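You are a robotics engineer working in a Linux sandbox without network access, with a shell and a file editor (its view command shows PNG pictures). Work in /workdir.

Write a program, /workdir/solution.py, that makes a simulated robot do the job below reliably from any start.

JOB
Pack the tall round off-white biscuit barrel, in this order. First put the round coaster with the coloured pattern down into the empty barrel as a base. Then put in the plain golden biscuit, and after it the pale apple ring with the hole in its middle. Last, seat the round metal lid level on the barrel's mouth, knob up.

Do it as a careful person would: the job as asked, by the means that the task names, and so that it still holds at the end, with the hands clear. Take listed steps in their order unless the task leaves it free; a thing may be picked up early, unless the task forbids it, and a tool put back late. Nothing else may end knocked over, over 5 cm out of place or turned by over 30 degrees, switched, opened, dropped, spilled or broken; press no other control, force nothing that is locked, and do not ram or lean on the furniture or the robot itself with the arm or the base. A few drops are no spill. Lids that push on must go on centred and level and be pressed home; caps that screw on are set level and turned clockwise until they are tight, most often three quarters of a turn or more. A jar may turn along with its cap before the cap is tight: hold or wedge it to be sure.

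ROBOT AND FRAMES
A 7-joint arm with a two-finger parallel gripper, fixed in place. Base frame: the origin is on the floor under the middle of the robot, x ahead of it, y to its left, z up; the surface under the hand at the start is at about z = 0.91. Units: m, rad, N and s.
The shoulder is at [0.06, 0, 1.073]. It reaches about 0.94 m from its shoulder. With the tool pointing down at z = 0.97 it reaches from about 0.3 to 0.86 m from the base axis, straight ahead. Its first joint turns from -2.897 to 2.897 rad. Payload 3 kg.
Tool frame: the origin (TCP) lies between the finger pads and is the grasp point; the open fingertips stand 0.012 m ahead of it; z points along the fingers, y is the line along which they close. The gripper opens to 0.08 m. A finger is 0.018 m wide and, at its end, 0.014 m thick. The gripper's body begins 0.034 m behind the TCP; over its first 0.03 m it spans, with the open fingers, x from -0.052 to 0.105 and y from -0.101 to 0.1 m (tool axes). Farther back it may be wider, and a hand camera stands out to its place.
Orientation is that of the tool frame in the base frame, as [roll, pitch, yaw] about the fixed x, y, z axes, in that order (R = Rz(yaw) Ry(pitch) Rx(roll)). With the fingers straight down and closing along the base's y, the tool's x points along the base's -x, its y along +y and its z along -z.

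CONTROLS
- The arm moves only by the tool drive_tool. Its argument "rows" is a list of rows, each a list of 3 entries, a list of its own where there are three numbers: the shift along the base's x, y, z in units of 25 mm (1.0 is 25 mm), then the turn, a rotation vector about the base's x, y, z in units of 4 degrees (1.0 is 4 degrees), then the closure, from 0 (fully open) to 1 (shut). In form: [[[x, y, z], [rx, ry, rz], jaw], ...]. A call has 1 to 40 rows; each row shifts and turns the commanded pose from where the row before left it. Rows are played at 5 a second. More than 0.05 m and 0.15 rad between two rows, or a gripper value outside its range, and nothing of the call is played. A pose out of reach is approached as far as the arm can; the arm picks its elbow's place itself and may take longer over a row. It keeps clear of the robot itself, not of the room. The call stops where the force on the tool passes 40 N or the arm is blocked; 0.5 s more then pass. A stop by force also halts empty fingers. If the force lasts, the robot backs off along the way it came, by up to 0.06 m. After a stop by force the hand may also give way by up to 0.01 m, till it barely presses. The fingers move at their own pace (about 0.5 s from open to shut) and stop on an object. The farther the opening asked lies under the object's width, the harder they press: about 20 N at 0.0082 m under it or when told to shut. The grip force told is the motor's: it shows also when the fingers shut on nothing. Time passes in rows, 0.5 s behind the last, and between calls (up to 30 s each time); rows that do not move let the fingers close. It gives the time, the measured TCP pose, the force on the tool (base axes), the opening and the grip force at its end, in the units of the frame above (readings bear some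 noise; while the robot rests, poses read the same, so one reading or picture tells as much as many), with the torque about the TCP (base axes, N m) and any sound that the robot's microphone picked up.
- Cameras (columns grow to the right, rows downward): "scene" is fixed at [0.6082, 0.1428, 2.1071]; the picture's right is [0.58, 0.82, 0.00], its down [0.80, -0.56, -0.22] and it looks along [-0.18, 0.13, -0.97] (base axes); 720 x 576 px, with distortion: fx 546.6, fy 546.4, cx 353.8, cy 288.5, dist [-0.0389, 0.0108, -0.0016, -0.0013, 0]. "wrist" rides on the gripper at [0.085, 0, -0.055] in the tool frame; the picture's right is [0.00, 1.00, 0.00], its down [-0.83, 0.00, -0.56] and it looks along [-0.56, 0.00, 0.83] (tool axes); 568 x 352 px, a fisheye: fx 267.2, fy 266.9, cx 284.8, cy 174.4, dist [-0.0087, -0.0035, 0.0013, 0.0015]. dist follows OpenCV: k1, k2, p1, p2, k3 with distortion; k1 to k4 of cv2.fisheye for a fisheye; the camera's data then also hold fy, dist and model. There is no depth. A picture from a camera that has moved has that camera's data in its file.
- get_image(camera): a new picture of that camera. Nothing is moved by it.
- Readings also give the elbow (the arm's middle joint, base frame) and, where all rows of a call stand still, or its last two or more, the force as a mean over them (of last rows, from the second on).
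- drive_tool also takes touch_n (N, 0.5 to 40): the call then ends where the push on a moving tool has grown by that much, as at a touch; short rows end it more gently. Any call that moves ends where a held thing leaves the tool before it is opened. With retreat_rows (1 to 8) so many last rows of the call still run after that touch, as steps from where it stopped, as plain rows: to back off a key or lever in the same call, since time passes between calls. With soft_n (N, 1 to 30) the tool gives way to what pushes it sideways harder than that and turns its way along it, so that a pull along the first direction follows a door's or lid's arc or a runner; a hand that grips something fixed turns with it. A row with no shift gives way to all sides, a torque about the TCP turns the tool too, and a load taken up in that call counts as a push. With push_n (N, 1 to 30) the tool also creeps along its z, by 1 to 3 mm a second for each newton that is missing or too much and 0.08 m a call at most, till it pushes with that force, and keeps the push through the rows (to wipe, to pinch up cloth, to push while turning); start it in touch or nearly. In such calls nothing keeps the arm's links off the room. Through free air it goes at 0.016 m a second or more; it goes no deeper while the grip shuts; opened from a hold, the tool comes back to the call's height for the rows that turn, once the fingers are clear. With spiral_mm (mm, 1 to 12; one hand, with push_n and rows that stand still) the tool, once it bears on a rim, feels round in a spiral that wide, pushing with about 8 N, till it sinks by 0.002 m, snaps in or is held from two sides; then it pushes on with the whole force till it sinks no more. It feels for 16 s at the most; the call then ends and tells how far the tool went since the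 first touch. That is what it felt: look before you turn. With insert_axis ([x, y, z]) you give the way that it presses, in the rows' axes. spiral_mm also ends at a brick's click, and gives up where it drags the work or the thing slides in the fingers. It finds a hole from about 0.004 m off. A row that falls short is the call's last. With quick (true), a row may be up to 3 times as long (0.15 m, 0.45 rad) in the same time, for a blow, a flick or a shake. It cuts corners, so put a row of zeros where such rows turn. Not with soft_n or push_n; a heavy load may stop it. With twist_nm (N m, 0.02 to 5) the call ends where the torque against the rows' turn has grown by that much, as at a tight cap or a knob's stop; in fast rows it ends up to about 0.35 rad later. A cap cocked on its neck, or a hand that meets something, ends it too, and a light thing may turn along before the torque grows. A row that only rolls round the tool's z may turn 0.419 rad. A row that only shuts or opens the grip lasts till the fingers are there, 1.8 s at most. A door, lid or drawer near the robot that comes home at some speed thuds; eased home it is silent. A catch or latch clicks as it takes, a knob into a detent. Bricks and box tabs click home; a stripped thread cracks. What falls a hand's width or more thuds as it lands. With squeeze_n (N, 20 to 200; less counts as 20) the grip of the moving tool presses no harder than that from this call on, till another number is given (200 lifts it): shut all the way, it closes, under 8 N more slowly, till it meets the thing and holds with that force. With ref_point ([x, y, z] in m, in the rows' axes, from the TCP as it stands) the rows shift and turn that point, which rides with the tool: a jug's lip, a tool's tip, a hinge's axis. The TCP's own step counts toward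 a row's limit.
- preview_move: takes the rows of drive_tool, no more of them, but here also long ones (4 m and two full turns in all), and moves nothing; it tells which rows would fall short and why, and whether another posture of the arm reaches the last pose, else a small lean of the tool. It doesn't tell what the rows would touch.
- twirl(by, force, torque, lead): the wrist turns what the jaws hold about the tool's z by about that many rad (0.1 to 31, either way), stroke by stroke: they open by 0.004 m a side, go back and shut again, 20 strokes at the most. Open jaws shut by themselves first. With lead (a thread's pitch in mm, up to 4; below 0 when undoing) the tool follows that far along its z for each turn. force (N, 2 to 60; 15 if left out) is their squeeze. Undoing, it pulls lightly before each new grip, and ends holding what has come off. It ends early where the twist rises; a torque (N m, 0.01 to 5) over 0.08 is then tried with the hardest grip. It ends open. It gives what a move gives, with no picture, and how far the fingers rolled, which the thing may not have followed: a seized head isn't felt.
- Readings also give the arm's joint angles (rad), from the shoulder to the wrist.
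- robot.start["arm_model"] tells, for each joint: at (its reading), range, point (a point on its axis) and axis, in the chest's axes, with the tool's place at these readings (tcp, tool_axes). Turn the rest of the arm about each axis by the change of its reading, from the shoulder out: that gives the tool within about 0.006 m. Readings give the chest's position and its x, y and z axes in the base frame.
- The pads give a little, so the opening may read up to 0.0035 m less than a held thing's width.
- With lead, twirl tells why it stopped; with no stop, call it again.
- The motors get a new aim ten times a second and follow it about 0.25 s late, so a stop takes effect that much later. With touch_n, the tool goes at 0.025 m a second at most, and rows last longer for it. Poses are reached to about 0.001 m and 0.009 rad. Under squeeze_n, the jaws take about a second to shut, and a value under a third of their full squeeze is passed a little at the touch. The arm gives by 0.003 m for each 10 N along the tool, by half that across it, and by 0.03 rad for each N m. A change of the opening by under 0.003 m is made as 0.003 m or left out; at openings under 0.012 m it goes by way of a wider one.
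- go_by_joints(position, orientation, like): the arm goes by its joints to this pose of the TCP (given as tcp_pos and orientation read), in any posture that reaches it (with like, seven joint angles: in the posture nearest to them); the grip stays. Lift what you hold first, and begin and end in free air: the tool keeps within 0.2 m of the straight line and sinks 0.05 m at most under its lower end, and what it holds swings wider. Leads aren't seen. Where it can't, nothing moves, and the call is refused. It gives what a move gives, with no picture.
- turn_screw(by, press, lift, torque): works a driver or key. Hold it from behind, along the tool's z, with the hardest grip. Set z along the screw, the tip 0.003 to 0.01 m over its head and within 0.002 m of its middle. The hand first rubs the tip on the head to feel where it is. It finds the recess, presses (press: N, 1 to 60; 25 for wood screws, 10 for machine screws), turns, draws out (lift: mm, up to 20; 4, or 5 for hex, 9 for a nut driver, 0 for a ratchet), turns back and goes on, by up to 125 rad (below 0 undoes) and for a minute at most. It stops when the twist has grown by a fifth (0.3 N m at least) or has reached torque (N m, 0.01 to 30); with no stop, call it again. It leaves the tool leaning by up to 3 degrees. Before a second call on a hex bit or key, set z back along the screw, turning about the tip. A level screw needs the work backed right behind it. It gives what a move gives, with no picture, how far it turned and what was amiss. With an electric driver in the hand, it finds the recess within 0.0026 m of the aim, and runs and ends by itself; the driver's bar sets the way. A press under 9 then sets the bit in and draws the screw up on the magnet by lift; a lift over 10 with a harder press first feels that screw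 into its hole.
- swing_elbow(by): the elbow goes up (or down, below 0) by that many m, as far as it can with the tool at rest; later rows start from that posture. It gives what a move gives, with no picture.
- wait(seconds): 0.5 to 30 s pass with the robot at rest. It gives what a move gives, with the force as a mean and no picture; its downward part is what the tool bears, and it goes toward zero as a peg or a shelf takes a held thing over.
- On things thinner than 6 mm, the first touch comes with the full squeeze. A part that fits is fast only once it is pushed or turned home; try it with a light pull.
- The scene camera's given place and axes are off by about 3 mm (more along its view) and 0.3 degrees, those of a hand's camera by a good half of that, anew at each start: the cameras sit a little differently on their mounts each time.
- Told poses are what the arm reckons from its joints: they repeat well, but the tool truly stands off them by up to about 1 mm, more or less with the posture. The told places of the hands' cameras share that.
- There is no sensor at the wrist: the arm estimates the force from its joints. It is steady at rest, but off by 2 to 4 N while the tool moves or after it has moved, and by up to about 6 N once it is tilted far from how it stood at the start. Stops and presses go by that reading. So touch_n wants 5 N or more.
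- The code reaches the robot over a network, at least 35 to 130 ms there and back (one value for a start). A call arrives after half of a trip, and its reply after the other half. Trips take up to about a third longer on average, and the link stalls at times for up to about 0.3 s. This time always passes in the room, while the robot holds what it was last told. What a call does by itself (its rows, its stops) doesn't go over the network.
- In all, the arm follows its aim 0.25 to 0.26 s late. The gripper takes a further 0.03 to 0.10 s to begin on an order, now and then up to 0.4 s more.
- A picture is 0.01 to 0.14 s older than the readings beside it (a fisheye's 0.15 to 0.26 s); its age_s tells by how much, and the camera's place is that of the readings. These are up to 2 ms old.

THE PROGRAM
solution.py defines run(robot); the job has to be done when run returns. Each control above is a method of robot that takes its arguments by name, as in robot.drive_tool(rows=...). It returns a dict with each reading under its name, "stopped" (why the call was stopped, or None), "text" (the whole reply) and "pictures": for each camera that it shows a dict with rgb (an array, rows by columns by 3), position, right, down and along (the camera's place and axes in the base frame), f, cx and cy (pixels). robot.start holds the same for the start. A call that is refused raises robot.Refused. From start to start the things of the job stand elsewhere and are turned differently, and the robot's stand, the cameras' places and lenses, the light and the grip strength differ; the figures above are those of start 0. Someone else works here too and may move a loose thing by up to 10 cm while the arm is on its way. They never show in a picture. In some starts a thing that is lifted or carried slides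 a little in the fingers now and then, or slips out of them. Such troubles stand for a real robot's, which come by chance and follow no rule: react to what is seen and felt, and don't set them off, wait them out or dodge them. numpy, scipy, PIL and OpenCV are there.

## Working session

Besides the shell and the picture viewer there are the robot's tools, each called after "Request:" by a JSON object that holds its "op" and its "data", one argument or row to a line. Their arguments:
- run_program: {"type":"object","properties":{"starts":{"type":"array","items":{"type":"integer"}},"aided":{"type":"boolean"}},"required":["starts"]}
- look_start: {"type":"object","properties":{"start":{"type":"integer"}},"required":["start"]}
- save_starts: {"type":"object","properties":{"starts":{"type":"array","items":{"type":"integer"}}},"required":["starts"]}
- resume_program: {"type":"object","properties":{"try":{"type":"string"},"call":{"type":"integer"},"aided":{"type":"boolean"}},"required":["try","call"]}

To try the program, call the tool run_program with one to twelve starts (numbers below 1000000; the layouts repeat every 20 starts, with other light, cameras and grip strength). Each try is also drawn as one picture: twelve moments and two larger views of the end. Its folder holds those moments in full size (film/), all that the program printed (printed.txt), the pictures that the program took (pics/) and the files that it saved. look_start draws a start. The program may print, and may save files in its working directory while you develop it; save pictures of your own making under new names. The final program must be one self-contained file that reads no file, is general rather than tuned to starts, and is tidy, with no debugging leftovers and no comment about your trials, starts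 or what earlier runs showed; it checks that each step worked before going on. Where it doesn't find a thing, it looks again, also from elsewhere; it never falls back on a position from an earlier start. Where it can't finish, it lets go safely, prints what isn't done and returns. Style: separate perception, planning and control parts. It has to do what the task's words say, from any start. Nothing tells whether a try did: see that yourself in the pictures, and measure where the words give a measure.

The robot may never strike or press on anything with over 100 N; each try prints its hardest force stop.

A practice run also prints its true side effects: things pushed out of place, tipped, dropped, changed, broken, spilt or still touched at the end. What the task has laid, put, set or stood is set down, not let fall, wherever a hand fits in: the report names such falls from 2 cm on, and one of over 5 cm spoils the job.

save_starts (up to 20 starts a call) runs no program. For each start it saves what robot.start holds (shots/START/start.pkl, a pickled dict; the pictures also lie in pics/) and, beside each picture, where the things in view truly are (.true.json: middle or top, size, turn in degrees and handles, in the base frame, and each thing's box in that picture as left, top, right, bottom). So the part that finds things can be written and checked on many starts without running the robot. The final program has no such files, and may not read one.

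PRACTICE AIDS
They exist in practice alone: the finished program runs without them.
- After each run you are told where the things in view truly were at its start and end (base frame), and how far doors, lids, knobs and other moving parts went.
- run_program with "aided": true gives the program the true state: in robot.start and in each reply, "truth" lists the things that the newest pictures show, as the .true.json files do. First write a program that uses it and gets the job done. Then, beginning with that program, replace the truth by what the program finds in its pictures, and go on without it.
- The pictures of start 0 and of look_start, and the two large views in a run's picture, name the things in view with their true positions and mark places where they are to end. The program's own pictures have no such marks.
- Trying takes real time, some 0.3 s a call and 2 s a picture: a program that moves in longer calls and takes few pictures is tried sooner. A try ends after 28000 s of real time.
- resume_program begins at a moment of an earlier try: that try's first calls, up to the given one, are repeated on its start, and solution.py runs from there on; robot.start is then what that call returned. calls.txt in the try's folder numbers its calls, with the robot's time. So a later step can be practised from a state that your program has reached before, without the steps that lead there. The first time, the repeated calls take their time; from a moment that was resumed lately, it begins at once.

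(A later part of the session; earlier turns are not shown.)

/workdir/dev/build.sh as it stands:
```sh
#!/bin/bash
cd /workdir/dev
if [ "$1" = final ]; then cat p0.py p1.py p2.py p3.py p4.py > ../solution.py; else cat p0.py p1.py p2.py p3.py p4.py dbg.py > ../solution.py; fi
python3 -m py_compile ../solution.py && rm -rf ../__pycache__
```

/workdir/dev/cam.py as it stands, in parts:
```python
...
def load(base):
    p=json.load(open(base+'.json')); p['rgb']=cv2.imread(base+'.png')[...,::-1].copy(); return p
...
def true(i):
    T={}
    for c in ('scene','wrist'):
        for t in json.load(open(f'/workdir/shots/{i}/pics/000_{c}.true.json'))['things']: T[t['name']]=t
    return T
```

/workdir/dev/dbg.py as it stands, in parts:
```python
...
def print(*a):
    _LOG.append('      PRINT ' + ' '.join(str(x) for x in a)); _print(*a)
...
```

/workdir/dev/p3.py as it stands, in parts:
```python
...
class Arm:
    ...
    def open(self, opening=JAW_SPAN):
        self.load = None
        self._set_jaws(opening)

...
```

```bash
cd /workdir; cat dev/p4.py; cat dev/dbg.py; cat dev/sm.py; cat dev/lg.sh
```

```text
# =============================================================================
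# The job
# =============================================================================

ATTEMPTS = 8


class Missing(Setback):
    """A thing is nowhere to be seen on the counter."""


class Job:
    def __init__(self, robot):
        self.arm = Arm(robot)
        self.room = None
        self.floor = None
        self.lifted = set()
        self.released = set()
        self.gauge = None
        self.over_mouth = None

    # ---- getting about -------------------------------------------------------

    def travel(self, goal):
        """Rise, then go over everything on the counter to the goal, or to above it."""
        arm, room = self.arm, self.room
        level = max(goal.point[2], TRAVEL_Z, arm.clear_height(goal))
        for z in (arm.clear_height(arm.pose), level):
            if arm.pose.point[2] < z - 0.005:
                arm.move(room.passing(arm.pose, z))
        arm.move(room.passing(goal, level))

    def descend(self, goal):
        """Come down on the goal from above, stopping at any touch."""
        self.travel(goal)
        self.arm.move(self.room.passing(goal, CLEAR_Z))
        if self.arm.feel(goal, 8, SLOW):
            self.room.blocked.append(goal)
            raise Setback("the hand met something on its way down")

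    # ---- keeping track of things ---------------------------------------------

    def search(self, view, shape, near=None):
        """The thing's foot on the counter, or None.

        What lies in the barrel does not count, and the lid looks like the barrel's floor.
        """
        places, other = self.room.places, LID if shape is BARREL else BARREL
        if other in places:
            view = view.without([body_points(other, places[other])])
        return find_thing(view, shape, self.room.edge, near)

    def follow(self, view, shape, last):
        """The thing's foot at or round the place where it last was, or None."""
        foot = confirm_thing(view, shape, last, 0.012)
        return self.search(view, shape, last) if foot is None else foot

    def take_stock(self):
        """Find the counter's edge and, roughly, whatever shows of the things."""
        view = self.arm.look("scene")
        edge = find_edge(view) or find_edge(self.arm.look())
        if edge is None:
            pose = self.arm.pose
            self.arm.move(replace(pose, point=turn(0.4 * UP) @ pose.point, heading=pose.heading + 0.4))
            raise Setback("the counter's edge is not in sight")
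        self.room = Room(edge)
        for shape in THINGS:
            foot = self.search(view, shape)
            if foot is not None:
                self.room.places[shape] = foot

    def overlook(self, shape, place, slant):
        """Look down on the place; note the thing and its surroundings if it is there."""
        room = self.room
        self.travel(plan_look(room, place, slant))
        view = self.arm.look()
        for other, last in room.places.items():
            foot = self.follow(view, other, last)
            if foot is not None and gap(foot, last) > 0.015:
                room.places[other] = foot
        foot = self.search(view, shape, place)
        if foot is None:
            return None
        room.places[shape] = foot
        room.clutter = Clutter(view, room.edge, foot, room.places)
        return view

    def hints(self, shape):
        """Places at which the thing may be: where it was, then wherever it shows."""
        if shape in self.room.places:
            yield self.room.places.pop(shape)
        for pose in plan_survey(self.room):
            for camera in ("wrist", "scene"):
                self.travel(pose)
                foot = self.search(self.arm.look(camera), shape)
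                if foot is not None:
                    yield foot

    def locate(self, shape, slants=(0.0, 1.0, -1.0)):
        for place in self.hints(shape):
            for slant in slants:
                view = self.overlook(shape, place, slant)
                if view:
                    return view
        raise Missing(f"the {shape.name} is not to be seen on the counter")

    def recheck(self, shape, tolerance):
        """Make sure, from where the hand is, that the thing is still at its noted place."""
        expected = self.room.places[shape]
        view = self.arm.look()
        foot = confirm_thing(view, shape, expected)
        if foot is None or gap(foot, expected) > tolerance:
            raise Setback(f"the {shape.name} is no longer where it was")
        self.room.places[shape] = foot
        return view

    def centre_over_barrel(self, plan):
        """Go to the pose that `plan` gives for the barrel's place, until that place holds."""
        places = self.room.places
        if BARREL not in places:
            self.locate(BARREL)
        for _ in range(5):
            self.travel(plan())
            view, expected = self.arm.look(), places[BARREL]
            foot = self.follow(view, BARREL, expected)
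            if foot is None:
                self.locate(BARREL)
                continue
            places[BARREL] = foot
            if gap(foot, expected) < 0.004:
                return view
        raise Setback("the barrel's place is unclear")

    # ---- taking and leaving --------------------------------------------------

    def hover_over(self, shape, pose, height, opening):
        """Come down to just over the pose, which goes with the thing's place; return it made exact."""
        arm = self.arm
        self.travel(pose)
        if abs(arm.width - opening) > 0.003:
            arm.open(opening)
        self.descend(pose.shifted((height + 0.018) * UP))
        planned = self.room.places[shape]
        self.recheck(shape, 0.01)
        pose = pose.shifted(self.room.places[shape] - planned)
        arm.move(pose.shifted((height + 0.008) * UP), SLOW)
        return pose

    def touch_down(self, shape, pose, height, opening):
        """Set the fingertips down at the pose, beside or on a part of the given height."""
        pose = self.hover_over(shape, pose, height, opening)
        touched = self.arm.feel(pose.shifted(-0.008 * UP), 5, CREEP / 2)
        if not touched or abs(self.arm.pose.point[2] - pose.point[2]) > 0.0045:
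            raise Setback(f"the fingers did not come to rest as expected at the {shape.name}")
        self.recheck(shape, 0.006)

    def drag_coaster(self, pose, way):
        arm, places = self.arm, self.room.places
        self.touch_down(COASTER, pose, 0.0, PRESS_OPENING)
        places[COASTER] = places[COASTER] + way
        arm.move(arm.pose.shifted(way), SLOW, push_n=6)
        arm.move(arm.pose.shifted(0.02 * UP), SLOW)

    def rake(self, shape):
        """Draw a flat thing into the open with one fingertip, stroking a little lower until it follows."""
        arm, places = self.arm, self.room.places
        pose, way = plan_rake(self.room, shape)
        pose, foot = self.hover_over(shape, pose, 0.0, JAW_SPAN), places[shape]
        over = pose.shifted(0.012 * UP)
        for height in np.arange(0.004, -0.003, -0.0008):
            low = pose.shifted(height * UP)
            arm.stroke([(low, CREEP / 2), (low.shifted(way), SLOW), (over.shifted(way), SLOW), (over, SLOW)])
            seen = confirm_thing(arm.look(), shape, foot)
            if seen is None or gap(seen, foot) > 0.01:
                places[shape] = foot + way
                return
        raise Setback(f"the {shape.name} does not follow the fingertip")

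    def take_from_above(self, shape, pose, height, width):
        arm = self.arm
        self.touch_down(shape, pose, height, JAW_SPAN)
        arm.move(arm.pose.shifted(0.0015 * UP))
        try:
            arm.grip(shape, self.room.places[shape], width)
        except Setback:
            arm.open()
            raise

    def lift(self):
        shape = self.arm.load.shape
        self.lifted.add(shape)
        del self.room.places[shape]
        self.arm.move(self.arm.pose.shifted(0.03 * UP), SLOW)

    def put_back(self):
        """Set the held thing down where it was taken from."""
        arm, load = self.arm, self.arm.load
        self.travel(load.taken_at)
        arm.feel(load.taken_at.shifted(-0.002 * UP), 7, SLOW)
        self.room.places[load.shape] = at_height(load.taken_at.carry(load.points).mean(0), COUNTER_Z)
        self.let_go()

    def let_go(self):
        """Open, draw the fingers back along themselves and stand the hand up."""
        arm = self.arm
        sideways = np.linalg.norm(arm.pose.lean) > 1.0
        arm.open(PINCH_OPENING if sideways else JAW_SPAN)
        if sideways:
            arm.move(arm.pose.shifted(-0.05 * unit(arm.pose.lean)), SLOW)
            arm.move(arm.pose.raised(TRAVEL_Z))
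            arm.move(replace(arm.pose, lean=np.zeros(3)))

    # ---- the coaster ---------------------------------------------------------

    def perch_coaster(self):
        """Draw the coaster to the counter's edge until it overhangs."""
        room = self.room
        for may_rake in (True, True, True, False, False):
            view = self.locate(COASTER, (1.7, 0.0, -1.5))
            coaster = room.places[COASTER]
            if room.edge.depth(view.position) > 0.01:
                room.edge = fit_edge(view, room.edge, room.edge.side(coaster), 0.2) or room.edge
            if room.edge.depth(coaster) < PERCH_DEPTH + 0.005:
                return
            pose, way = plan_perch(room)
            if may_rake and room.tightness(pose, PRESS_OPENING, COASTER) > TOO_TIGHT:
                self.rake(COASTER)
            else:
                self.drag_coaster(pose, way)
        raise Setback("the coaster does not follow the fingers to the edge")

    def fetch_coaster(self):
        arm, room = self.arm, self.room
        self.perch_coaster()
        coaster = room.places[COASTER]
        pinch = plan_pinch(room, coaster, pinch_slant(room, coaster))
        before = pinch.shifted(-0.05 * unit(pinch.lean))
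        self.travel(replace(before, lean=np.zeros(3)))
        arm.open(PINCH_OPENING)
        try:
            arm.move(before.raised(TRAVEL_Z))
            arm.move(before.shifted(0.06 * UP))
            arm.move(before, SLOW, touch_n=10)
            if arm.feel(pinch, 8, SLOW):
                arm.move(arm.pose.shifted(-0.002 * unit(pinch.lean)))
            arm.grip(COASTER, coaster, COASTER.high)
            self.lift()
            arm.move(arm.pose.raised(COASTER_CARRY_Z))
        except Setback:
            if not arm.load:
                self.let_go()
            raise
        over, _ = plan_drop(room, COASTER, 0.0)
        arm.move(over.at(room.edge.point(0.08, room.edge.side(coaster), COASTER_CARRY_Z)))

    # ---- the steps -----------------------------------------------------------

    def fetch_flat(self, shape):
        """Take the thing by its rim; rake it out first from where the hand does not fit."""
        room = self.room
        for may_rake in (True, True, True, False):
            self.locate(shape)
            pose = plan_grip(room, shape)
            if not may_rake or room.tightness(pose, JAW_SPAN, shape) < TOO_TIGHT:
                break
            self.rake(shape)
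        self.take_from_above(shape, pose, shape.high, 2 * shape.radius)
        self.lift()

    def drop_in(self, shape):
        arm, room = self.arm, self.room
        lean = lean_of(arm.load.taken_at)
        self.centre_over_barrel(lambda: plan_drop(room, shape, lean)[0])
        over, inside = plan_drop(room, shape, lean)
        arm.move(over, SLOW)
        arm.feel(inside, 6, SLOW)
        if arm.pose.point[2] > inside.point[2] + 0.008:
            raise Setback(f"the {shape.name} met something at the barrel's mouth")
        self.recheck(BARREL, 0.012)
        arm.open(arm.width + (0.025 if shape is COASTER else 0.008))
        self.released.add(shape)
        arm.move(inside.raised(CLEAR_Z), SLOW)

    def read_floor(self):
        view = self.centre_over_barrel(lambda: plan_view_inside(self.room))
        return barrel_floor(view, self.room.places[BARREL])

    def has_arrived(self, shape):
        """Whether the barrel's floor shows something new of about the thing's size."""
        floor = self.read_floor()
        if changed_area(self.floor, floor) < 0.3 * np.pi * shape.radius ** 2:
            return False
        self.floor = floor
        return True

    def pack(self, shape):
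        if not self.arm.load:
            if self.floor is None:
                self.floor = self.read_floor()
            try:
                self.fetch_coaster() if shape is COASTER else self.fetch_flat(shape)
            except Missing:
                if shape in self.lifted and self.has_arrived(shape):
                    return
                if shape not in self.released:
                    raise
                print(f"The {shape.name} was let go inside the barrel and is nowhere else.")
                self.floor = None
                return
        self.drop_in(shape)
        if not self.has_arrived(shape):
            raise Setback(f"the {shape.name} does not show inside the barrel")

    # ---- the lid -------------------------------------------------------------

    def gauge_lid(self, guess=None):
        lid = self.gauge.measure(self.arm.look(), self.arm.pose, guess)
        if lid is None:
            raise Setback("the lid is not where it should be")
        return lid

    def fetch_lid(self):
        """Note the barrel's place while nothing hides it, then pick the lid up."""
        arm, room = self.arm, self.room
        self.locate(LID)
        _, over = plan_lid(room)

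        def over_mouth():
            return over.at(at_height(room.places[BARREL], over.point[2]))

        self.centre_over_barrel(over_mouth)
        self.over_mouth = over_mouth()
        self.locate(LID)
        if gap(room.places[BARREL], self.over_mouth.point) > 0.015:
            raise Setback("the barrel is no longer where it was")
        knob, _ = plan_lid(room, [lean_of(over)])
        self.take_from_above(LID, knob, KNOB.high - KNOB.low, 2 * KNOB.radius)
        view = self.recheck(LID, 0.008)
        self.gauge = LidGauge(view, arm.pose, room.places[LID] + LID.high * UP)
        self.lift()
        self.travel(self.over_mouth)

    def lid_on_barrel(self):
        """The lid, measured from close by, if it lies on the barrel, level or not; else None."""
        arm, room = self.arm, self.room
        self.travel(plan_look(room, self.over_mouth.point))
        lid = find_lid_on_rim(arm.look(), arm.pose, self.gauge, room.edge, self.over_mouth.point)
        if lid is None:
            return None
        self.travel(self.over_mouth.at(lid[0] + 0.045 * UP))
        return self.gauge_lid(lid)

    def retake_lid(self, lid):
        """Lift the lid off the rim by its knob."""
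        arm, (top, _) = self.arm, lid
        arm.open(2 * KNOB.radius + 0.02)
        arm.feel(self.over_mouth.at(tips_on(top + 0.002 * UP, lean_of(self.over_mouth))), 5)
        self.gauge_lid(lid)
        arm.grip(LID, top - LID.high * UP, 2 * KNOB.radius)
        arm.move(arm.pose.shifted(0.02 * UP), SLOW)

    def seat_lid(self):
        """Lower the lid into the mouth. Where it rides on the rim, slide it the way it tilts."""
        arm = self.arm
        seat = plan_seat(arm.pose, self.gauge_lid(), self.over_mouth.point)
        arm.move(seat.shifted(0.016 * UP), SLOW)
        if not arm.feel(seat.shifted(-0.008 * UP), 6):
            raise Setback("the barrel's rim is not under the lid")
        for _ in range(6):
            arm.feel(arm.pose.shifted(-0.01 * UP), 12)
            lid = self.gauge_lid()
            if is_seated(lid):
                return
            arm.move(arm.pose.shifted(0.0025 * unit(at_height(lid[1], 0.0))), CREEP / 2)
        raise Setback("the lid does not sink into the barrel's mouth")

    def close_barrel(self):
        arm = self.arm
        if arm.load:
            self.put_back()
        lid = self.lid_on_barrel() if self.gauge else None
        if lid is None:
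            self.fetch_lid()
        elif is_seated(lid):
            return
        else:
            self.retake_lid(lid)
        self.seat_lid()
        arm.open()
        arm.move(arm.pose.shifted(-0.035 * arm.pose.axes[:, 2]), SLOW)
        if not is_seated(self.gauge_lid((at_height(self.over_mouth.point, SEATED_TOP_Z), UP))):
            raise Setback("the lid does not lie level on the barrel")

    def stand_clear(self):
        if self.arm.load:
            self.put_back()
        edge = self.room.edge
        self.travel(self.arm.pose.raised(TRAVEL_Z + 0.04))
        self.travel(within_reach(self.arm.pose.at(edge.point(-0.06, edge.side(self.arm.pose.point), TRAVEL_Z + 0.06))))


def persevere(step, *arguments):
    """Try the step until it works; tell whether it did."""
    for _ in range(ATTEMPTS):
        try:
            step(*arguments)
            return True
        except Setback as setback:
            print(f"Setback: {setback}.")
    return False


def run(robot):
    job = Job(robot)
    steps = [("find the counter", job.take_stock),
             ("put the coaster into the barrel", job.pack, COASTER),
             ("put in the biscuit", job.pack, BISCUIT),
             ("put in the apple ring", job.pack, RING),
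             ("seat the lid", job.close_barrel)]
    while steps and persevere(*steps[0][1:]):
        steps.pop(0)
    if job.room:
        persevere(job.stand_clear)
    if steps:
        print("Not done: " + "; ".join(step[0] for step in steps) + ".")
    else:
        print("The barrel is packed and closed.")


# ---- development only ----
import pickle, inspect
np.set_printoptions(precision=4, suppress=True, linewidth=200)
_LOG = []; _META = []
def note(*a):
    _LOG.append('      NOTE ' + ' '.join(str(x) for x in a))
def _who():
    return '>'.join(f.function for f in inspect.stack(0)[2:9][::-1] if f.function not in ('run', '_run', 'persevere', '_drive', 'call', '<module>', 'main'))
class Spy:
    def __init__(s, r):
        s.r = r; s.start = r.start; s.Refused = r.Refused; s.n = 0; s.last = r.start
    def __getattr__(s, name):
        def call(**kw):
            s.n += 1
            rep = getattr(s.r, name)(**kw)
            if name == 'get_image':
                T = {t['name']: t for t in rep.get('truth', [])}
                _META.append(dict(n=s.n, cam=kw['camera'], who=_who(), pos=s.last['tcp_pos'], ori=s.last['orientation'], width=s.last['width'], truth=T))
                _LOG.append(f"{s.n:3d} PIC {kw['camera']} {_who()} " + ' '.join(f"{k.split()[-1]}{t['centre']}" + (f"tilt{t['tilt']}" if t.get('tilt') else '') for k, t in T.items() if k in ('coaster', 'biscuit', 'apple ring', 'biscuit barrel', 'biscuit barrel lid')))
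            else:
                s.last = rep
                heard = [l for l in rep['text'].split('\n') if l.startswith('heard')]
                opts = {k: v for k, v in kw.items() if k != 'rows'}
                _LOG.append(f"{s.n:3d} [{rep['time_s']:.0f}] {_who()} {opts or ''} p={rep['tcp_pos']} F={rep['force']} w={rep['width']} g={rep['gripper_force']} {(rep['stopped'] or '')[:90]} {heard or ''}")
            return rep
        return call
_run = run
_print = print
def print(*a):
    _LOG.append('      PRINT ' + ' '.join(str(x) for x in a)); _print(*a)
def _wrap(fn):
    def g(*a, **k):
        r = fn(*a, **k)
        if fn.__name__ in ('find_thing', 'confirm_thing'): note(fn.__name__, a[1].name, r)
        elif fn.__name__ == 'measure': note('gauge', None if r is None else r.ravel())
        else: note(fn.__name__, r)
        return r
    return g
for _f in ('find_thing', 'confirm_thing', 'fit_edge', 'plan_grip', 'plan_perch', 'plan_rake', 'plan_lid', 'changed_area'):
    globals()[_f] = _wrap(globals()[_f])
LidGauge.measure = _wrap(LidGauge.measure)
def run(robot):
    try:
        _run(Spy(robot))
    finally:
        open('log.txt', 'w').write('\n'.join(_LOG) + '\n'); pickle.dump(_META, open('meta.pkl', 'wb'))
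exec(open('/workdir/dev/rp.py').read())
import re
for r in sorted(glob.glob('/workdir/runs/'+sys.argv[1])):
    L=open(r+'/log.txt').read(); M=pickle.load(open(r+'/meta.pkl','rb')); last={}
    for m in M:
        if 'read_floor' in m['who'] or 'close_barrel' in m['who']: last.update(m['truth'])
    b=last.get(N[BARREL]); o=[]
    for sh in (COASTER,BISCUIT,RING):
        t=last.get(N[sh])
        if t and b: o.append('%s r%2.0f z%.0f t%d'%(sh.name[:3],1000*gap(t['centre'],b['centre']),1000*(t['centre'][2]-.91),t['tilt']))
    g=re.findall(r'grip>_set_jaws.* g=([\d.]+)',L); g=[x for x in g if float(x)>3]
    print(os.path.basename(r),' | '.join(o),'seats',L.count("seat_lid>feel {'touch_n': 12}"),'drags',L.count('push_n'),'grips',' '.join(g),'chg',' '.join(re.findall(r'changed_area (\S{1,6})',L)),'setbacks',L.count('Setback'))
#!/bin/bash
# compact log of calls FROM..TO: lg.sh run from to [all]
python3 - "$@" <<'P'
import sys,re
run=sys.argv[1]; a=int(sys.argv[2]); b=int(sys.argv[3]); full=len(sys.argv)>4
n=0; last={}
for l in open(run+'/log.txt'):
    l=l.rstrip(); m=re.match(r' *(\d+) ',l)
    if m: n=int(m.group(1))
    if ' PIC ' in l:
        ts=re.findall(r'(\w+)(\[[^\]]*\](?:tilt\d+)?)',l); ch=[k+v.replace(' ','') for k,v in ts if last.get(k)!=v]; last.update(ts)
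        w=l.split(); l=f"{n} PIC{'' if w[2]=='wrist' else ' scene'} {'>'.join(w[3].split('>')[-3:-1])} "+' '.join(ch)
    elif m:
        if not full and not ('stopped' in l or 'heard' in l or '>grip' in l): continue
        l=re.sub(r'\S*>(\w+>\w+) ',r'\1 ',l,count=1); l=re.sub(r'the force on the tool changed.*?(\[.heard.*|$)',r'TOUCH \1',l)
    elif not full and ' None' in l and ('confirm_thing' in l): continue
    if a<=n<=b: print(re.sub(r' +',' ',l.replace('array','').replace('np.float64','').replace('NOTE ','').replace('_thing',''))[:190])
P
```

```bash
cd /workdir; bash dev/build.sh; ls runs | tail -15; head -30 runs/037_start117/calls.txt | cut -c1-160
```

```text
034_start45
035_start17
036_start17
037_start101
037_start102
037_start103
037_start105
037_start106
037_start109
037_start110
037_start111
037_start113
037_start115
037_start117
037_start118
1 0.1 s get_image
2 5.7 s drive_tool
3 5.8 s get_image
4 7.0 s drive_tool
5 8.1 s drive_tool
6 8.2 s get_image
7 14.7 s drive_tool
8 16.3 s drive_tool
9 17.0 s drive_tool
10 17.9 s drive_tool
11 24.9 s drive_tool
12 25.0 s get_image
13 26.5 s drive_tool
14 27.9 s drive_tool
15 33.6 s drive_tool
16 33.7 s get_image
17 36.8 s drive_tool
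18 37.5 s drive_tool
19 38.4 s drive_tool
20 42.8 s drive_tool
21 44.1 s drive_tool
22 45.5 s drive_tool
23 48.0 s drive_tool
24 48.1 s get_image
25 51.5 s drive_tool
26 52.3 s drive_tool
27 53.8 s drive_tool
28 57.2 s drive_tool
29 59.0 s drive_tool
30 60.5 s drive_tool
```

Request:
{"op": "resume_program", "data": {
  "try": "runs/037_start117",
  "call": 15,
  "aided": true
}}

```text
start 117: the program ran to its end; ended at 411 s after 210 calls; force stops 0; side effects: none; picture: runs/038_start117/film.png
truly, at the start (base frame, m): coaster middle [0.331, 0.679, 0.913], turned -125.0 degrees; biscuit barrel middle [0.45, 0.555, 1.0], turned -115.0 degrees; biscuit middle [0.244, 0.75, 0.914], turned -66.0 degrees; apple ring middle [0.596, 0.371, 0.914], turned -57.0 degrees; biscuit barrel lid middle [0.715, 0.288, 0.934], turned -38.0 degrees
truly, at the end (base frame, m): biscuit barrel middle [0.45, 0.555, 1.0], turned -115.0 degrees; biscuit barrel lid middle [0.45, 0.555, 1.106], turned -10.0 degrees
truly, parts that move: kettle lid turns from 0 (shut) to 82 (open) degrees: -0 at the start, -0 to -0 on the way, -0 at the end; corner cupboard door turns from 0 (shut) to 82 (open) degrees: 0 at the start, 0 to 0 on the way, 0 at the end; kettle switch turns from 0 (shut) to 14 (open) degrees: 0 at the start, 0 to 0 on the way, 0 at the end; top alcove drawer slides from 0 (shut) to 400 (open) mm: 0 at the start, 0 to 0 on the way, 0 at the end; toaster lever slides from 0 (shut) to 70 (open) mm: -0 at the start, -0 to -0 on the way, -0 at the end; middle alcove drawer slides from 0 (shut) to 400 (open) mm: 0 at the start, 0 to 0 on the way, 0 at the end
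Setback: the lid slipped out of the fingers.
The barrel is packed and closed.
```

```bash
cd /workdir; bash dev/lg.sh runs/038_start117 0 220 | cut -c1-170 | head -150; python3 dev/sm.py '038*'
```

```text
1 PIC scene _run_code>take_stock coaster[0.424,0.707,0.913] barrel[0.45,0.555,1.0] biscuit[0.244,0.75,0.914] ring[0.596,0.371,0.914] lid[0.715,0.288,0.934]
 fit_edge Edge(angle=(0.7819017841306275), distance=0.5741502992093713)
 find lid [0.7115 0.2839 0.91 ]
 find barrel None
 find coaster None
 find biscuit [0.2423 0.747 0.91 ]
 find apple ring [0.5938 0.3662 0.91 ]
4 PIC locate>hints 
 find barrel [0.452 0.5561 0.91 ]
6 PIC locate>overlook 
 confirm lid [0.7128 0.2896 0.91 ]
 confirm biscuit [0.2435 0.7526 0.91 ]
 confirm apple ring [0.5964 0.3723 0.91 ]
 find barrel [0.4509 0.5577 0.91 ]
8 PIC read_floor>centre_over_barrel 
 confirm barrel [0.4487 0.5576 0.91 ]
11 PIC locate>hints 
 find coaster None
13 PIC scene locate>hints 
 find coaster [0.4216 0.7028 0.91 ]
15 PIC locate>overlook 
 find lid None
 confirm biscuit [0.242 0.7544 0.91 ]
 find apple ring None
 confirm barrel [0.4486 0.5561 0.91 ]
 find coaster None
17 PIC locate>overlook 
 confirm lid [0.714 0.2911 0.91 ]
 confirm biscuit [0.2435 0.7516 0.91 ]
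 confirm apple ring [0.5963 0.3736 0.91 ]
 confirm barrel [0.4531 0.5572 0.91 ]
 find coaster [0.423 0.7079 0.91 ]
 fit_edge Edge(angle=(0.7708286216420582), distance=0.5750178888691275)
 plan_perch (Pose(point=([0.4345, 0.719 , 0.928 ]), heading=(-0.7181017235100486), lean=([ 0., -0., 0.])), ([-0.1706, -0.1239, 0. ]))
 plan_rake (Pose(point=([0.361 , 0.6759, 0.9288]), heading=(-0.675715623534149), lean=([ 0.078 , -0.0625, 0. ])), ([-0.0594, 0.0085, 0. ]))
22 PIC hover_over>recheck 
 confirm coaster [0.4215 0.7064 0.91 ]
25 PIC perch_coaster>rake 
 confirm coaster [0.4225 0.7069 0.91 ]
27 PIC perch_coaster>rake 
 confirm coaster [0.4225 0.7064 0.91 ]
29 PIC perch_coaster>rake 
 confirm coaster [0.422 0.7064 0.91 ]
31 PIC perch_coaster>rake coaster[0.42,0.707,0.913]
 confirm coaster [0.4185 0.7064 0.91 ]
33 PIC perch_coaster>rake coaster[0.382,0.713,0.913]
37 PIC locate>overlook 
 find lid None
 confirm biscuit [0.2417 0.7537 0.91 ]
 find apple ring None
 find barrel None
 find coaster [0.3805 0.7155 0.91 ]
 fit_edge Edge(angle=(0.787071060018862), distance=0.5807991048313108)
 plan_perch (Pose(point=([0.3918, 0.7268, 0.928 ]), heading=(1.425434269585305), lean=([0., 0., 0.])), ([-0.1282, -0.1286, 0. ]))
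 plan_rake (Pose(point=([0.303 , 0.6959, 0.928 ]), heading=(1.8108452026875583), lean=([-0., 0., 0.])), ([-0.058 , -0.0153, 0. ]))
42 PIC hover_over>recheck 
 confirm coaster [0.381 0.7145 0.91 ]
45 PIC perch_coaster>rake 
 confirm coaster [0.3805 0.7145 0.91 ]
47 PIC perch_coaster>rake 
 confirm coaster [0.38 0.714 0.91 ]
49 PIC perch_coaster>rake 
 confirm coaster [0.3805 0.7145 0.91 ]
51 PIC perch_coaster>rake 
 confirm coaster [0.3815 0.7145 0.91 ]
53 PIC perch_coaster>rake coaster[0.361,0.709,0.913]
57 PIC locate>overlook 
 find lid None
 confirm biscuit [0.243 0.7533 0.91 ]
 find apple ring None
 find barrel None
 find coaster [0.3602 0.7105 0.91 ]
 fit_edge Edge(angle=(0.782955913031578), distance=0.5804108442751008)
 plan_perch (Pose(point=([0.3715, 0.7218, 0.928 ]), heading=(1.4444728574365764), lean=([0., 0., 0.])), ([-0.1156, -0.115 , 0. ]))
63 PIC hover_over>recheck 
 confirm coaster [0.3607 0.7105 0.91 ]
 65 [181] touch_down>feel {'touch_n': 5} p=[0.3719, 0.721, 0.9287] F=[0.1, -0.6, 2.0] w=0.0158 g=0.0 stopped in row 12: TOUCH 
66 PIC touch_down>recheck 
 confirm coaster [0.3607 0.7105 0.91 ]
72 PIC locate>overlook coaster[0.247,0.594,0.913]
 find lid None
 confirm biscuit [0.2431 0.7543 0.91 ]
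 find apple ring None
 find barrel None
 find coaster [0.246 0.5963 0.91 ]
 fit_edge Edge(angle=(0.7845457815531042), distance=0.580727256491542)
 79 [208] _set_jaws>_work_jaws {'squeeze_n': 200} p=[0.2118, 0.579, 0.9168] F=[2.2, -0.7, 1.6] w=0.0061 g=29.8
84 PIC drop_in>centre_over_barrel coaster[0.46,0.568,1.164]tilt65
 confirm barrel [0.4487 0.5588 0.91 ]
87 PIC drop_in>recheck coaster[0.461,0.571,1.046]tilt75
 confirm barrel [0.4487 0.5576 0.91 ]
 88 [225] _set_jaws>_work_jaws p=[0.4616, 0.5567, 1.0816] F=[1.6, -0.4, 2.1] w=0.031 g=0.1 ['heard: thud']
92 PIC read_floor>centre_over_barrel coaster[0.433,0.542,0.917]
 confirm barrel [0.4488 0.5574 0.91 ]
 changed_area 0.004804
95 PIC locate>overlook 
 confirm lid [0.7146 0.2876 0.91 ]
 confirm apple ring [0.5954 0.3723 0.91 ]
 confirm barrel [0.4532 0.5555 0.91 ]
 find biscuit [0.2439 0.7498 0.91 ]
 plan_grip Pose(point=([0.2439, 0.7498, 0.9241]), heading=(1.7799159177394142), lean=([-0.0623, 0.2935, 0. ]))
101 PIC hover_over>recheck 
 confirm biscuit [0.2433 0.7538 0.91 ]
103 [251] touch_down>feel {'touch_n': 5} p=[0.2435, 0.7538, 0.9249] F=[0.0, -1.0, 1.4] w=0.0799 g=0.0 stopped in row 21: TOUCH 
104 PIC touch_down>recheck 
 confirm biscuit [0.2429 0.7544 0.91 ]
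106 [254] _set_jaws>_work_jaws {'squeeze_n': 20} p=[0.2433, 0.7546, 0.926] F=[0.4, -0.5, 0.8] w=0.0637 g=0.1
107 [255] _set_jaws>_work_jaws {'squeeze_n': 20} p=[0.2433, 0.7546, 0.9261] F=[0.6, -0.7, 0.6] w=0.0608 g=6.3
111 PIC drop_in>centre_over_barrel biscuit[0.446,0.554,1.124]tilt3
 confirm barrel [0.4504 0.5574 0.91 ]
114 PIC drop_in>recheck biscuit[0.447,0.554,1.069]tilt2
 confirm barrel [0.4512 0.5567 0.91 ]
115 [266] _set_jaws>_work_jaws p=[0.4504, 0.5573, 1.0806] F=[2.6, -0.1, 2.0] w=0.0688 g=0.1 ['heard: thud']
119 PIC read_floor>centre_over_barrel biscuit[0.447,0.554,0.924]
 confirm barrel [0.4499 0.5568 0.91 ]
 changed_area 0.003668
122 PIC locate>overlook 
 confirm lid [0.717 0.2897 0.91 ]
 confirm barrel [0.4497 0.5575 0.91 ]
 find apple ring [0.5967 0.3727 0.91 ]
 plan_grip Pose(point=([0.5967, 0.3727, 0.922 ]), heading=(0.03472276065160762), lean=([0., 0., 0.]))
128 PIC hover_over>recheck 
 confirm apple ring [0.5973 0.3712 0.91 ]
130 [294] touch_down>feel {'touch_n': 5} p=[0.5968, 0.3712, 0.9226] F=[1.1, -1.0, 2.5] w=0.0799 g=0.0 stopped in row 19: TOUCH 
131 PIC touch_down>recheck 
 confirm apple ring [0.5972 0.3712 0.91 ]
133 [296] _set_jaws>_work_jaws {'squeeze_n': 20} p=[0.597, 0.3715, 0.924] F=[1.0, -0.5, 1.8] w=0.0706 g=0.1
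134 [298] _set_jaws>_work_jaws {'squeeze_n': 20} p=[0.597, 0.3715, 0.924] F=[1.2, -0.3, 1.7] w=0.0655 g=12.5
138 PIC drop_in>centre_over_barrel ring[0.449,0.556,1.122]
 confirm barrel [0.4499 0.5585 0.91 ]
141 PIC drop_in>recheck ring[0.449,0.558,1.05]
 confirm barrel [0.4507 0.5573 0.91 ]
142 [309] _set_jaws>_work_jaws p=[0.4493, 0.5581, 1.06] F=[0.6, -0.5, 1.6] w=0.0734 g=0.0 ['heard: thud']
146 PIC read_floor>centre_over_barrel ring[0.449,0.558,0.932]
 confirm barrel [0.4485 0.5581 0.91 ]
 changed_area 0.004216
149 PIC locate>overlook 
 confirm barrel [0.45 0.5575 0.91 ]
 find lid [0.7169 0.2894 0.91 ]
 plan_lid [Pose(point=([0.7169, 0.2894, 0.948 ]), heading=(0.38363425085946656), lean=([0., 0., 0.])), Pose(point=([0.4485, 0.5581, 1.154 ]), heading=(0.8938289876472107)
151 PIC fetch_lid>centre_over_barrel 
 confirm barrel [0.451 0.5575 0.91 ]
154 PIC locate>overlook 
 confirm barrel [0.4499 0.5581 0.91 ]
 find lid [0.7175 0.29 0.91 ]
 plan_lid [Pose(point=([0.7175, 0.29 , 0.948 ]), heading=(0.38411205978392926), lean=([0., 0., 0.])), Pose(point=([0.451 , 0.5575, 1.154 ]), heading=(0.890655267915005), 
160 PIC hover_over>recheck 
 confirm lid [0.7163 0.2885 0.91 ]
162 [345] touch_down>feel {'touch_n': 5} p=[0.7168, 0.2886, 0.9486] F=[1.4, -0.2, 4.3] w=0.0796 g=0.0 stopped in row 34: TOUCH 
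163 PIC touch_down>recheck 
038_start117 coa r21 z7 t0 | bis r 3 z14 t0 | app r 3 z22 t0 seats 1 drags 1 grips 29.8 6.3 12.5 29.9 30.0 chg 0.0048 0.0036 0.0042 setbacks 1
```

View /workdir/runs/038_start117/film.png

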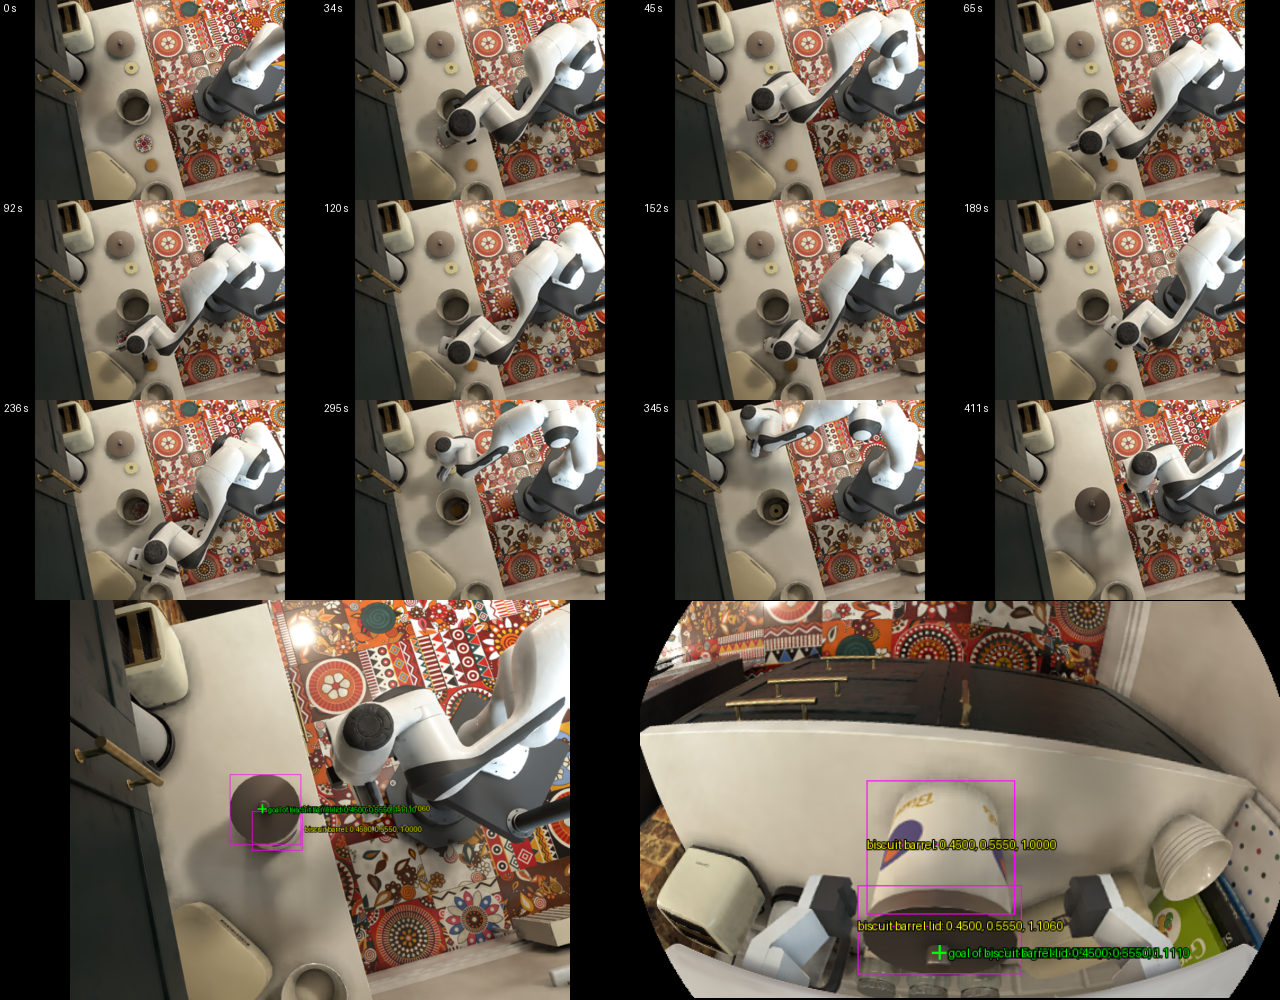

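```bash
cd /workdir; bash dev/lg.sh runs/038_start117 163 220 | cut -c1-170; ls shots | head -30; python3 - <<'P'
import json,glob
f=sorted(glob.glob('/workdir/shots/0/**/*scene*.true.json',recursive=True))
print(f)
d=json.load(open(f[0]))
for t in (d if isinstance(d,list) else d.get('things',d)):
    s=json.dumps(t)
    if any(k in s for k in ('coaster','biscuit','apple')): print(s[:500])
P
```

```text
163 PIC touch_down>recheck 
 confirm lid [0.7162 0.289 0.91 ]
165 [348] _set_jaws>_work_jaws {'squeeze_n': 200} p=[0.7161, 0.2885, 0.95] F=[1.1, 0.1, 1.6] w=0.0248 g=29.9
166 PIC fetch_lid>recheck 
 confirm lid [0.716 0.2889 0.91 ]
 gauge [ 0.7159 0.289 0.9349 -0.0007 0.0007 1. ]
168 [351] move>stroke p=[0.7161, 0.2881, 1.0865] F=[1.3, -1.2, 1.4] w=0.0 g=22.1 stopped in row 4: the held thing left the tool; the commanded pose is now the measured on
 PRINT Setback: the lid slipped out of the fingers.
174 PIC close_barrel>lid_on_barrel lid[0.715,0.287,0.934]
 gauge None
 gauge [ 0.4571 0.5598 1.0812 0.0261 -0.0154 0.9995]
 gauge None
177 PIC locate>hints 
 find lid [0.7176 0.2857 0.91 ]
179 PIC locate>overlook 
 confirm barrel [0.4494 0.5589 0.91 ]
 find lid [0.7177 0.2893 0.91 ]
 plan_lid [Pose(point=([0.7177, 0.2893, 0.948 ]), heading=(0.3831082619757856), lean=([0., 0., 0.])), Pose(point=([0.451 , 0.5575, 1.154 ]), heading=(0.890655267915005), 
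181 PIC fetch_lid>centre_over_barrel 
 confirm barrel [0.4509 0.5576 0.91 ]
184 PIC locate>overlook 
 confirm barrel [0.4502 0.5577 0.91 ]
 find lid [0.7172 0.2884 0.91 ]
 plan_lid [Pose(point=([0.7172, 0.2884, 0.948 ]), heading=(0.3822508048451539), lean=([0., 0., 0.])), Pose(point=([0.4509, 0.5576, 1.154 ]), heading=(0.8908281701139057),
189 PIC hover_over>recheck 
 confirm lid [0.7169 0.2876 0.91 ]
191 [389] touch_down>feel {'touch_n': 5} p=[0.7168, 0.2883, 0.9487] F=[2.3, -0.7, 3.6] w=0.0799 g=0.0 stopped in row 32: TOUCH 
192 PIC touch_down>recheck 
 confirm lid [0.7166 0.2877 0.91 ]
194 [392] _set_jaws>_work_jaws {'squeeze_n': 200} p=[0.7167, 0.2882, 0.9499] F=[2.2, -0.7, 2.8] w=0.0248 g=30.0
195 PIC fetch_lid>recheck lid[0.715,0.288,0.934]
 confirm lid [0.7166 0.2885 0.91 ]
 gauge [ 0.7163 0.2883 0.9348 -0.0019 -0.0015 1. ]
199 PIC seat_lid>gauge_lid lid[0.451,0.556,1.141]
 gauge [0.4514 0.5579 1.1435 0.0007 0.0026 1. ]
201 [402] seat_lid>feel {'touch_n': 6} p=[0.4512, 0.5561, 1.122] F=[0.3, -1.0, 2.0] w=0.0248 g=29.8 stopped in row 12: TOUCH 
202 [404] seat_lid>feel {'touch_n': 12} p=[0.4511, 0.5561, 1.1219] F=[0.4, -1.2, 2.3] w=0.0248 g=30.1 stopped in row 6: TOUCH 
203 PIC seat_lid>gauge_lid lid[0.45,0.555,1.106]
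 gauge [ 0.4505 0.5573 1.1083 -0.0043 0.0074 1. ]
206 PIC close_barrel>gauge_lid 
 gauge [0.4505 0.5573 1.1076 0.0011 0.0074 1. ]
 PRINT The barrel is packed and closed.
0
1
10
11
12
13
14
15
16
17
18
19
2
20
21
22
23
24
25
26
27
28
29
3
30
31
32
33
34
35
['/workdir/shots/0/pics/000_scene.true.json']
{"name": "coaster", "centre": [0.263, 0.52, 0.913], "size": [0.092, 0.092, 0.006], "yaw": 60.0, "tilt": 0, "foot_top_z": [0.91, 0.916], "box": [379, 176, 419, 213]}
{"name": "biscuit barrel", "centre": [0.468, 0.468, 1.0], "size": [0.148, 0.148, 0.18], "yaw": 36.0, "tilt": 0, "foot_top_z": [0.91, 1.09], "box": [401, 219, 485, 310]}
{"name": "biscuit", "centre": [0.236, 0.652, 0.914], "size": [0.062, 0.062, 0.008], "yaw": -120.0, "tilt": 0, "foot_top_z": [0.91, 0.918], "box": [424, 144, 450, 169]}
{"name": "apple ring", "centre": [0.556, 0.173, 0.914], "size": [0.07, 0.067, 0.008], "yaw": 19.0, "tilt": 0, "foot_top_z": [0.91, 0.918], "box": [333, 370, 366, 403]}
{"name": "biscuit barrel lid", "centre": [0.728, 0.1, 0.934], "size": [0.154, 0.154, 0.048], "yaw": 45.0, "tilt": 0, "foot_top_z": [0.91, 0.958], "handles": [[0.728, 0.1, 0.949]], "box": [331, 437, 406, 516]}
```

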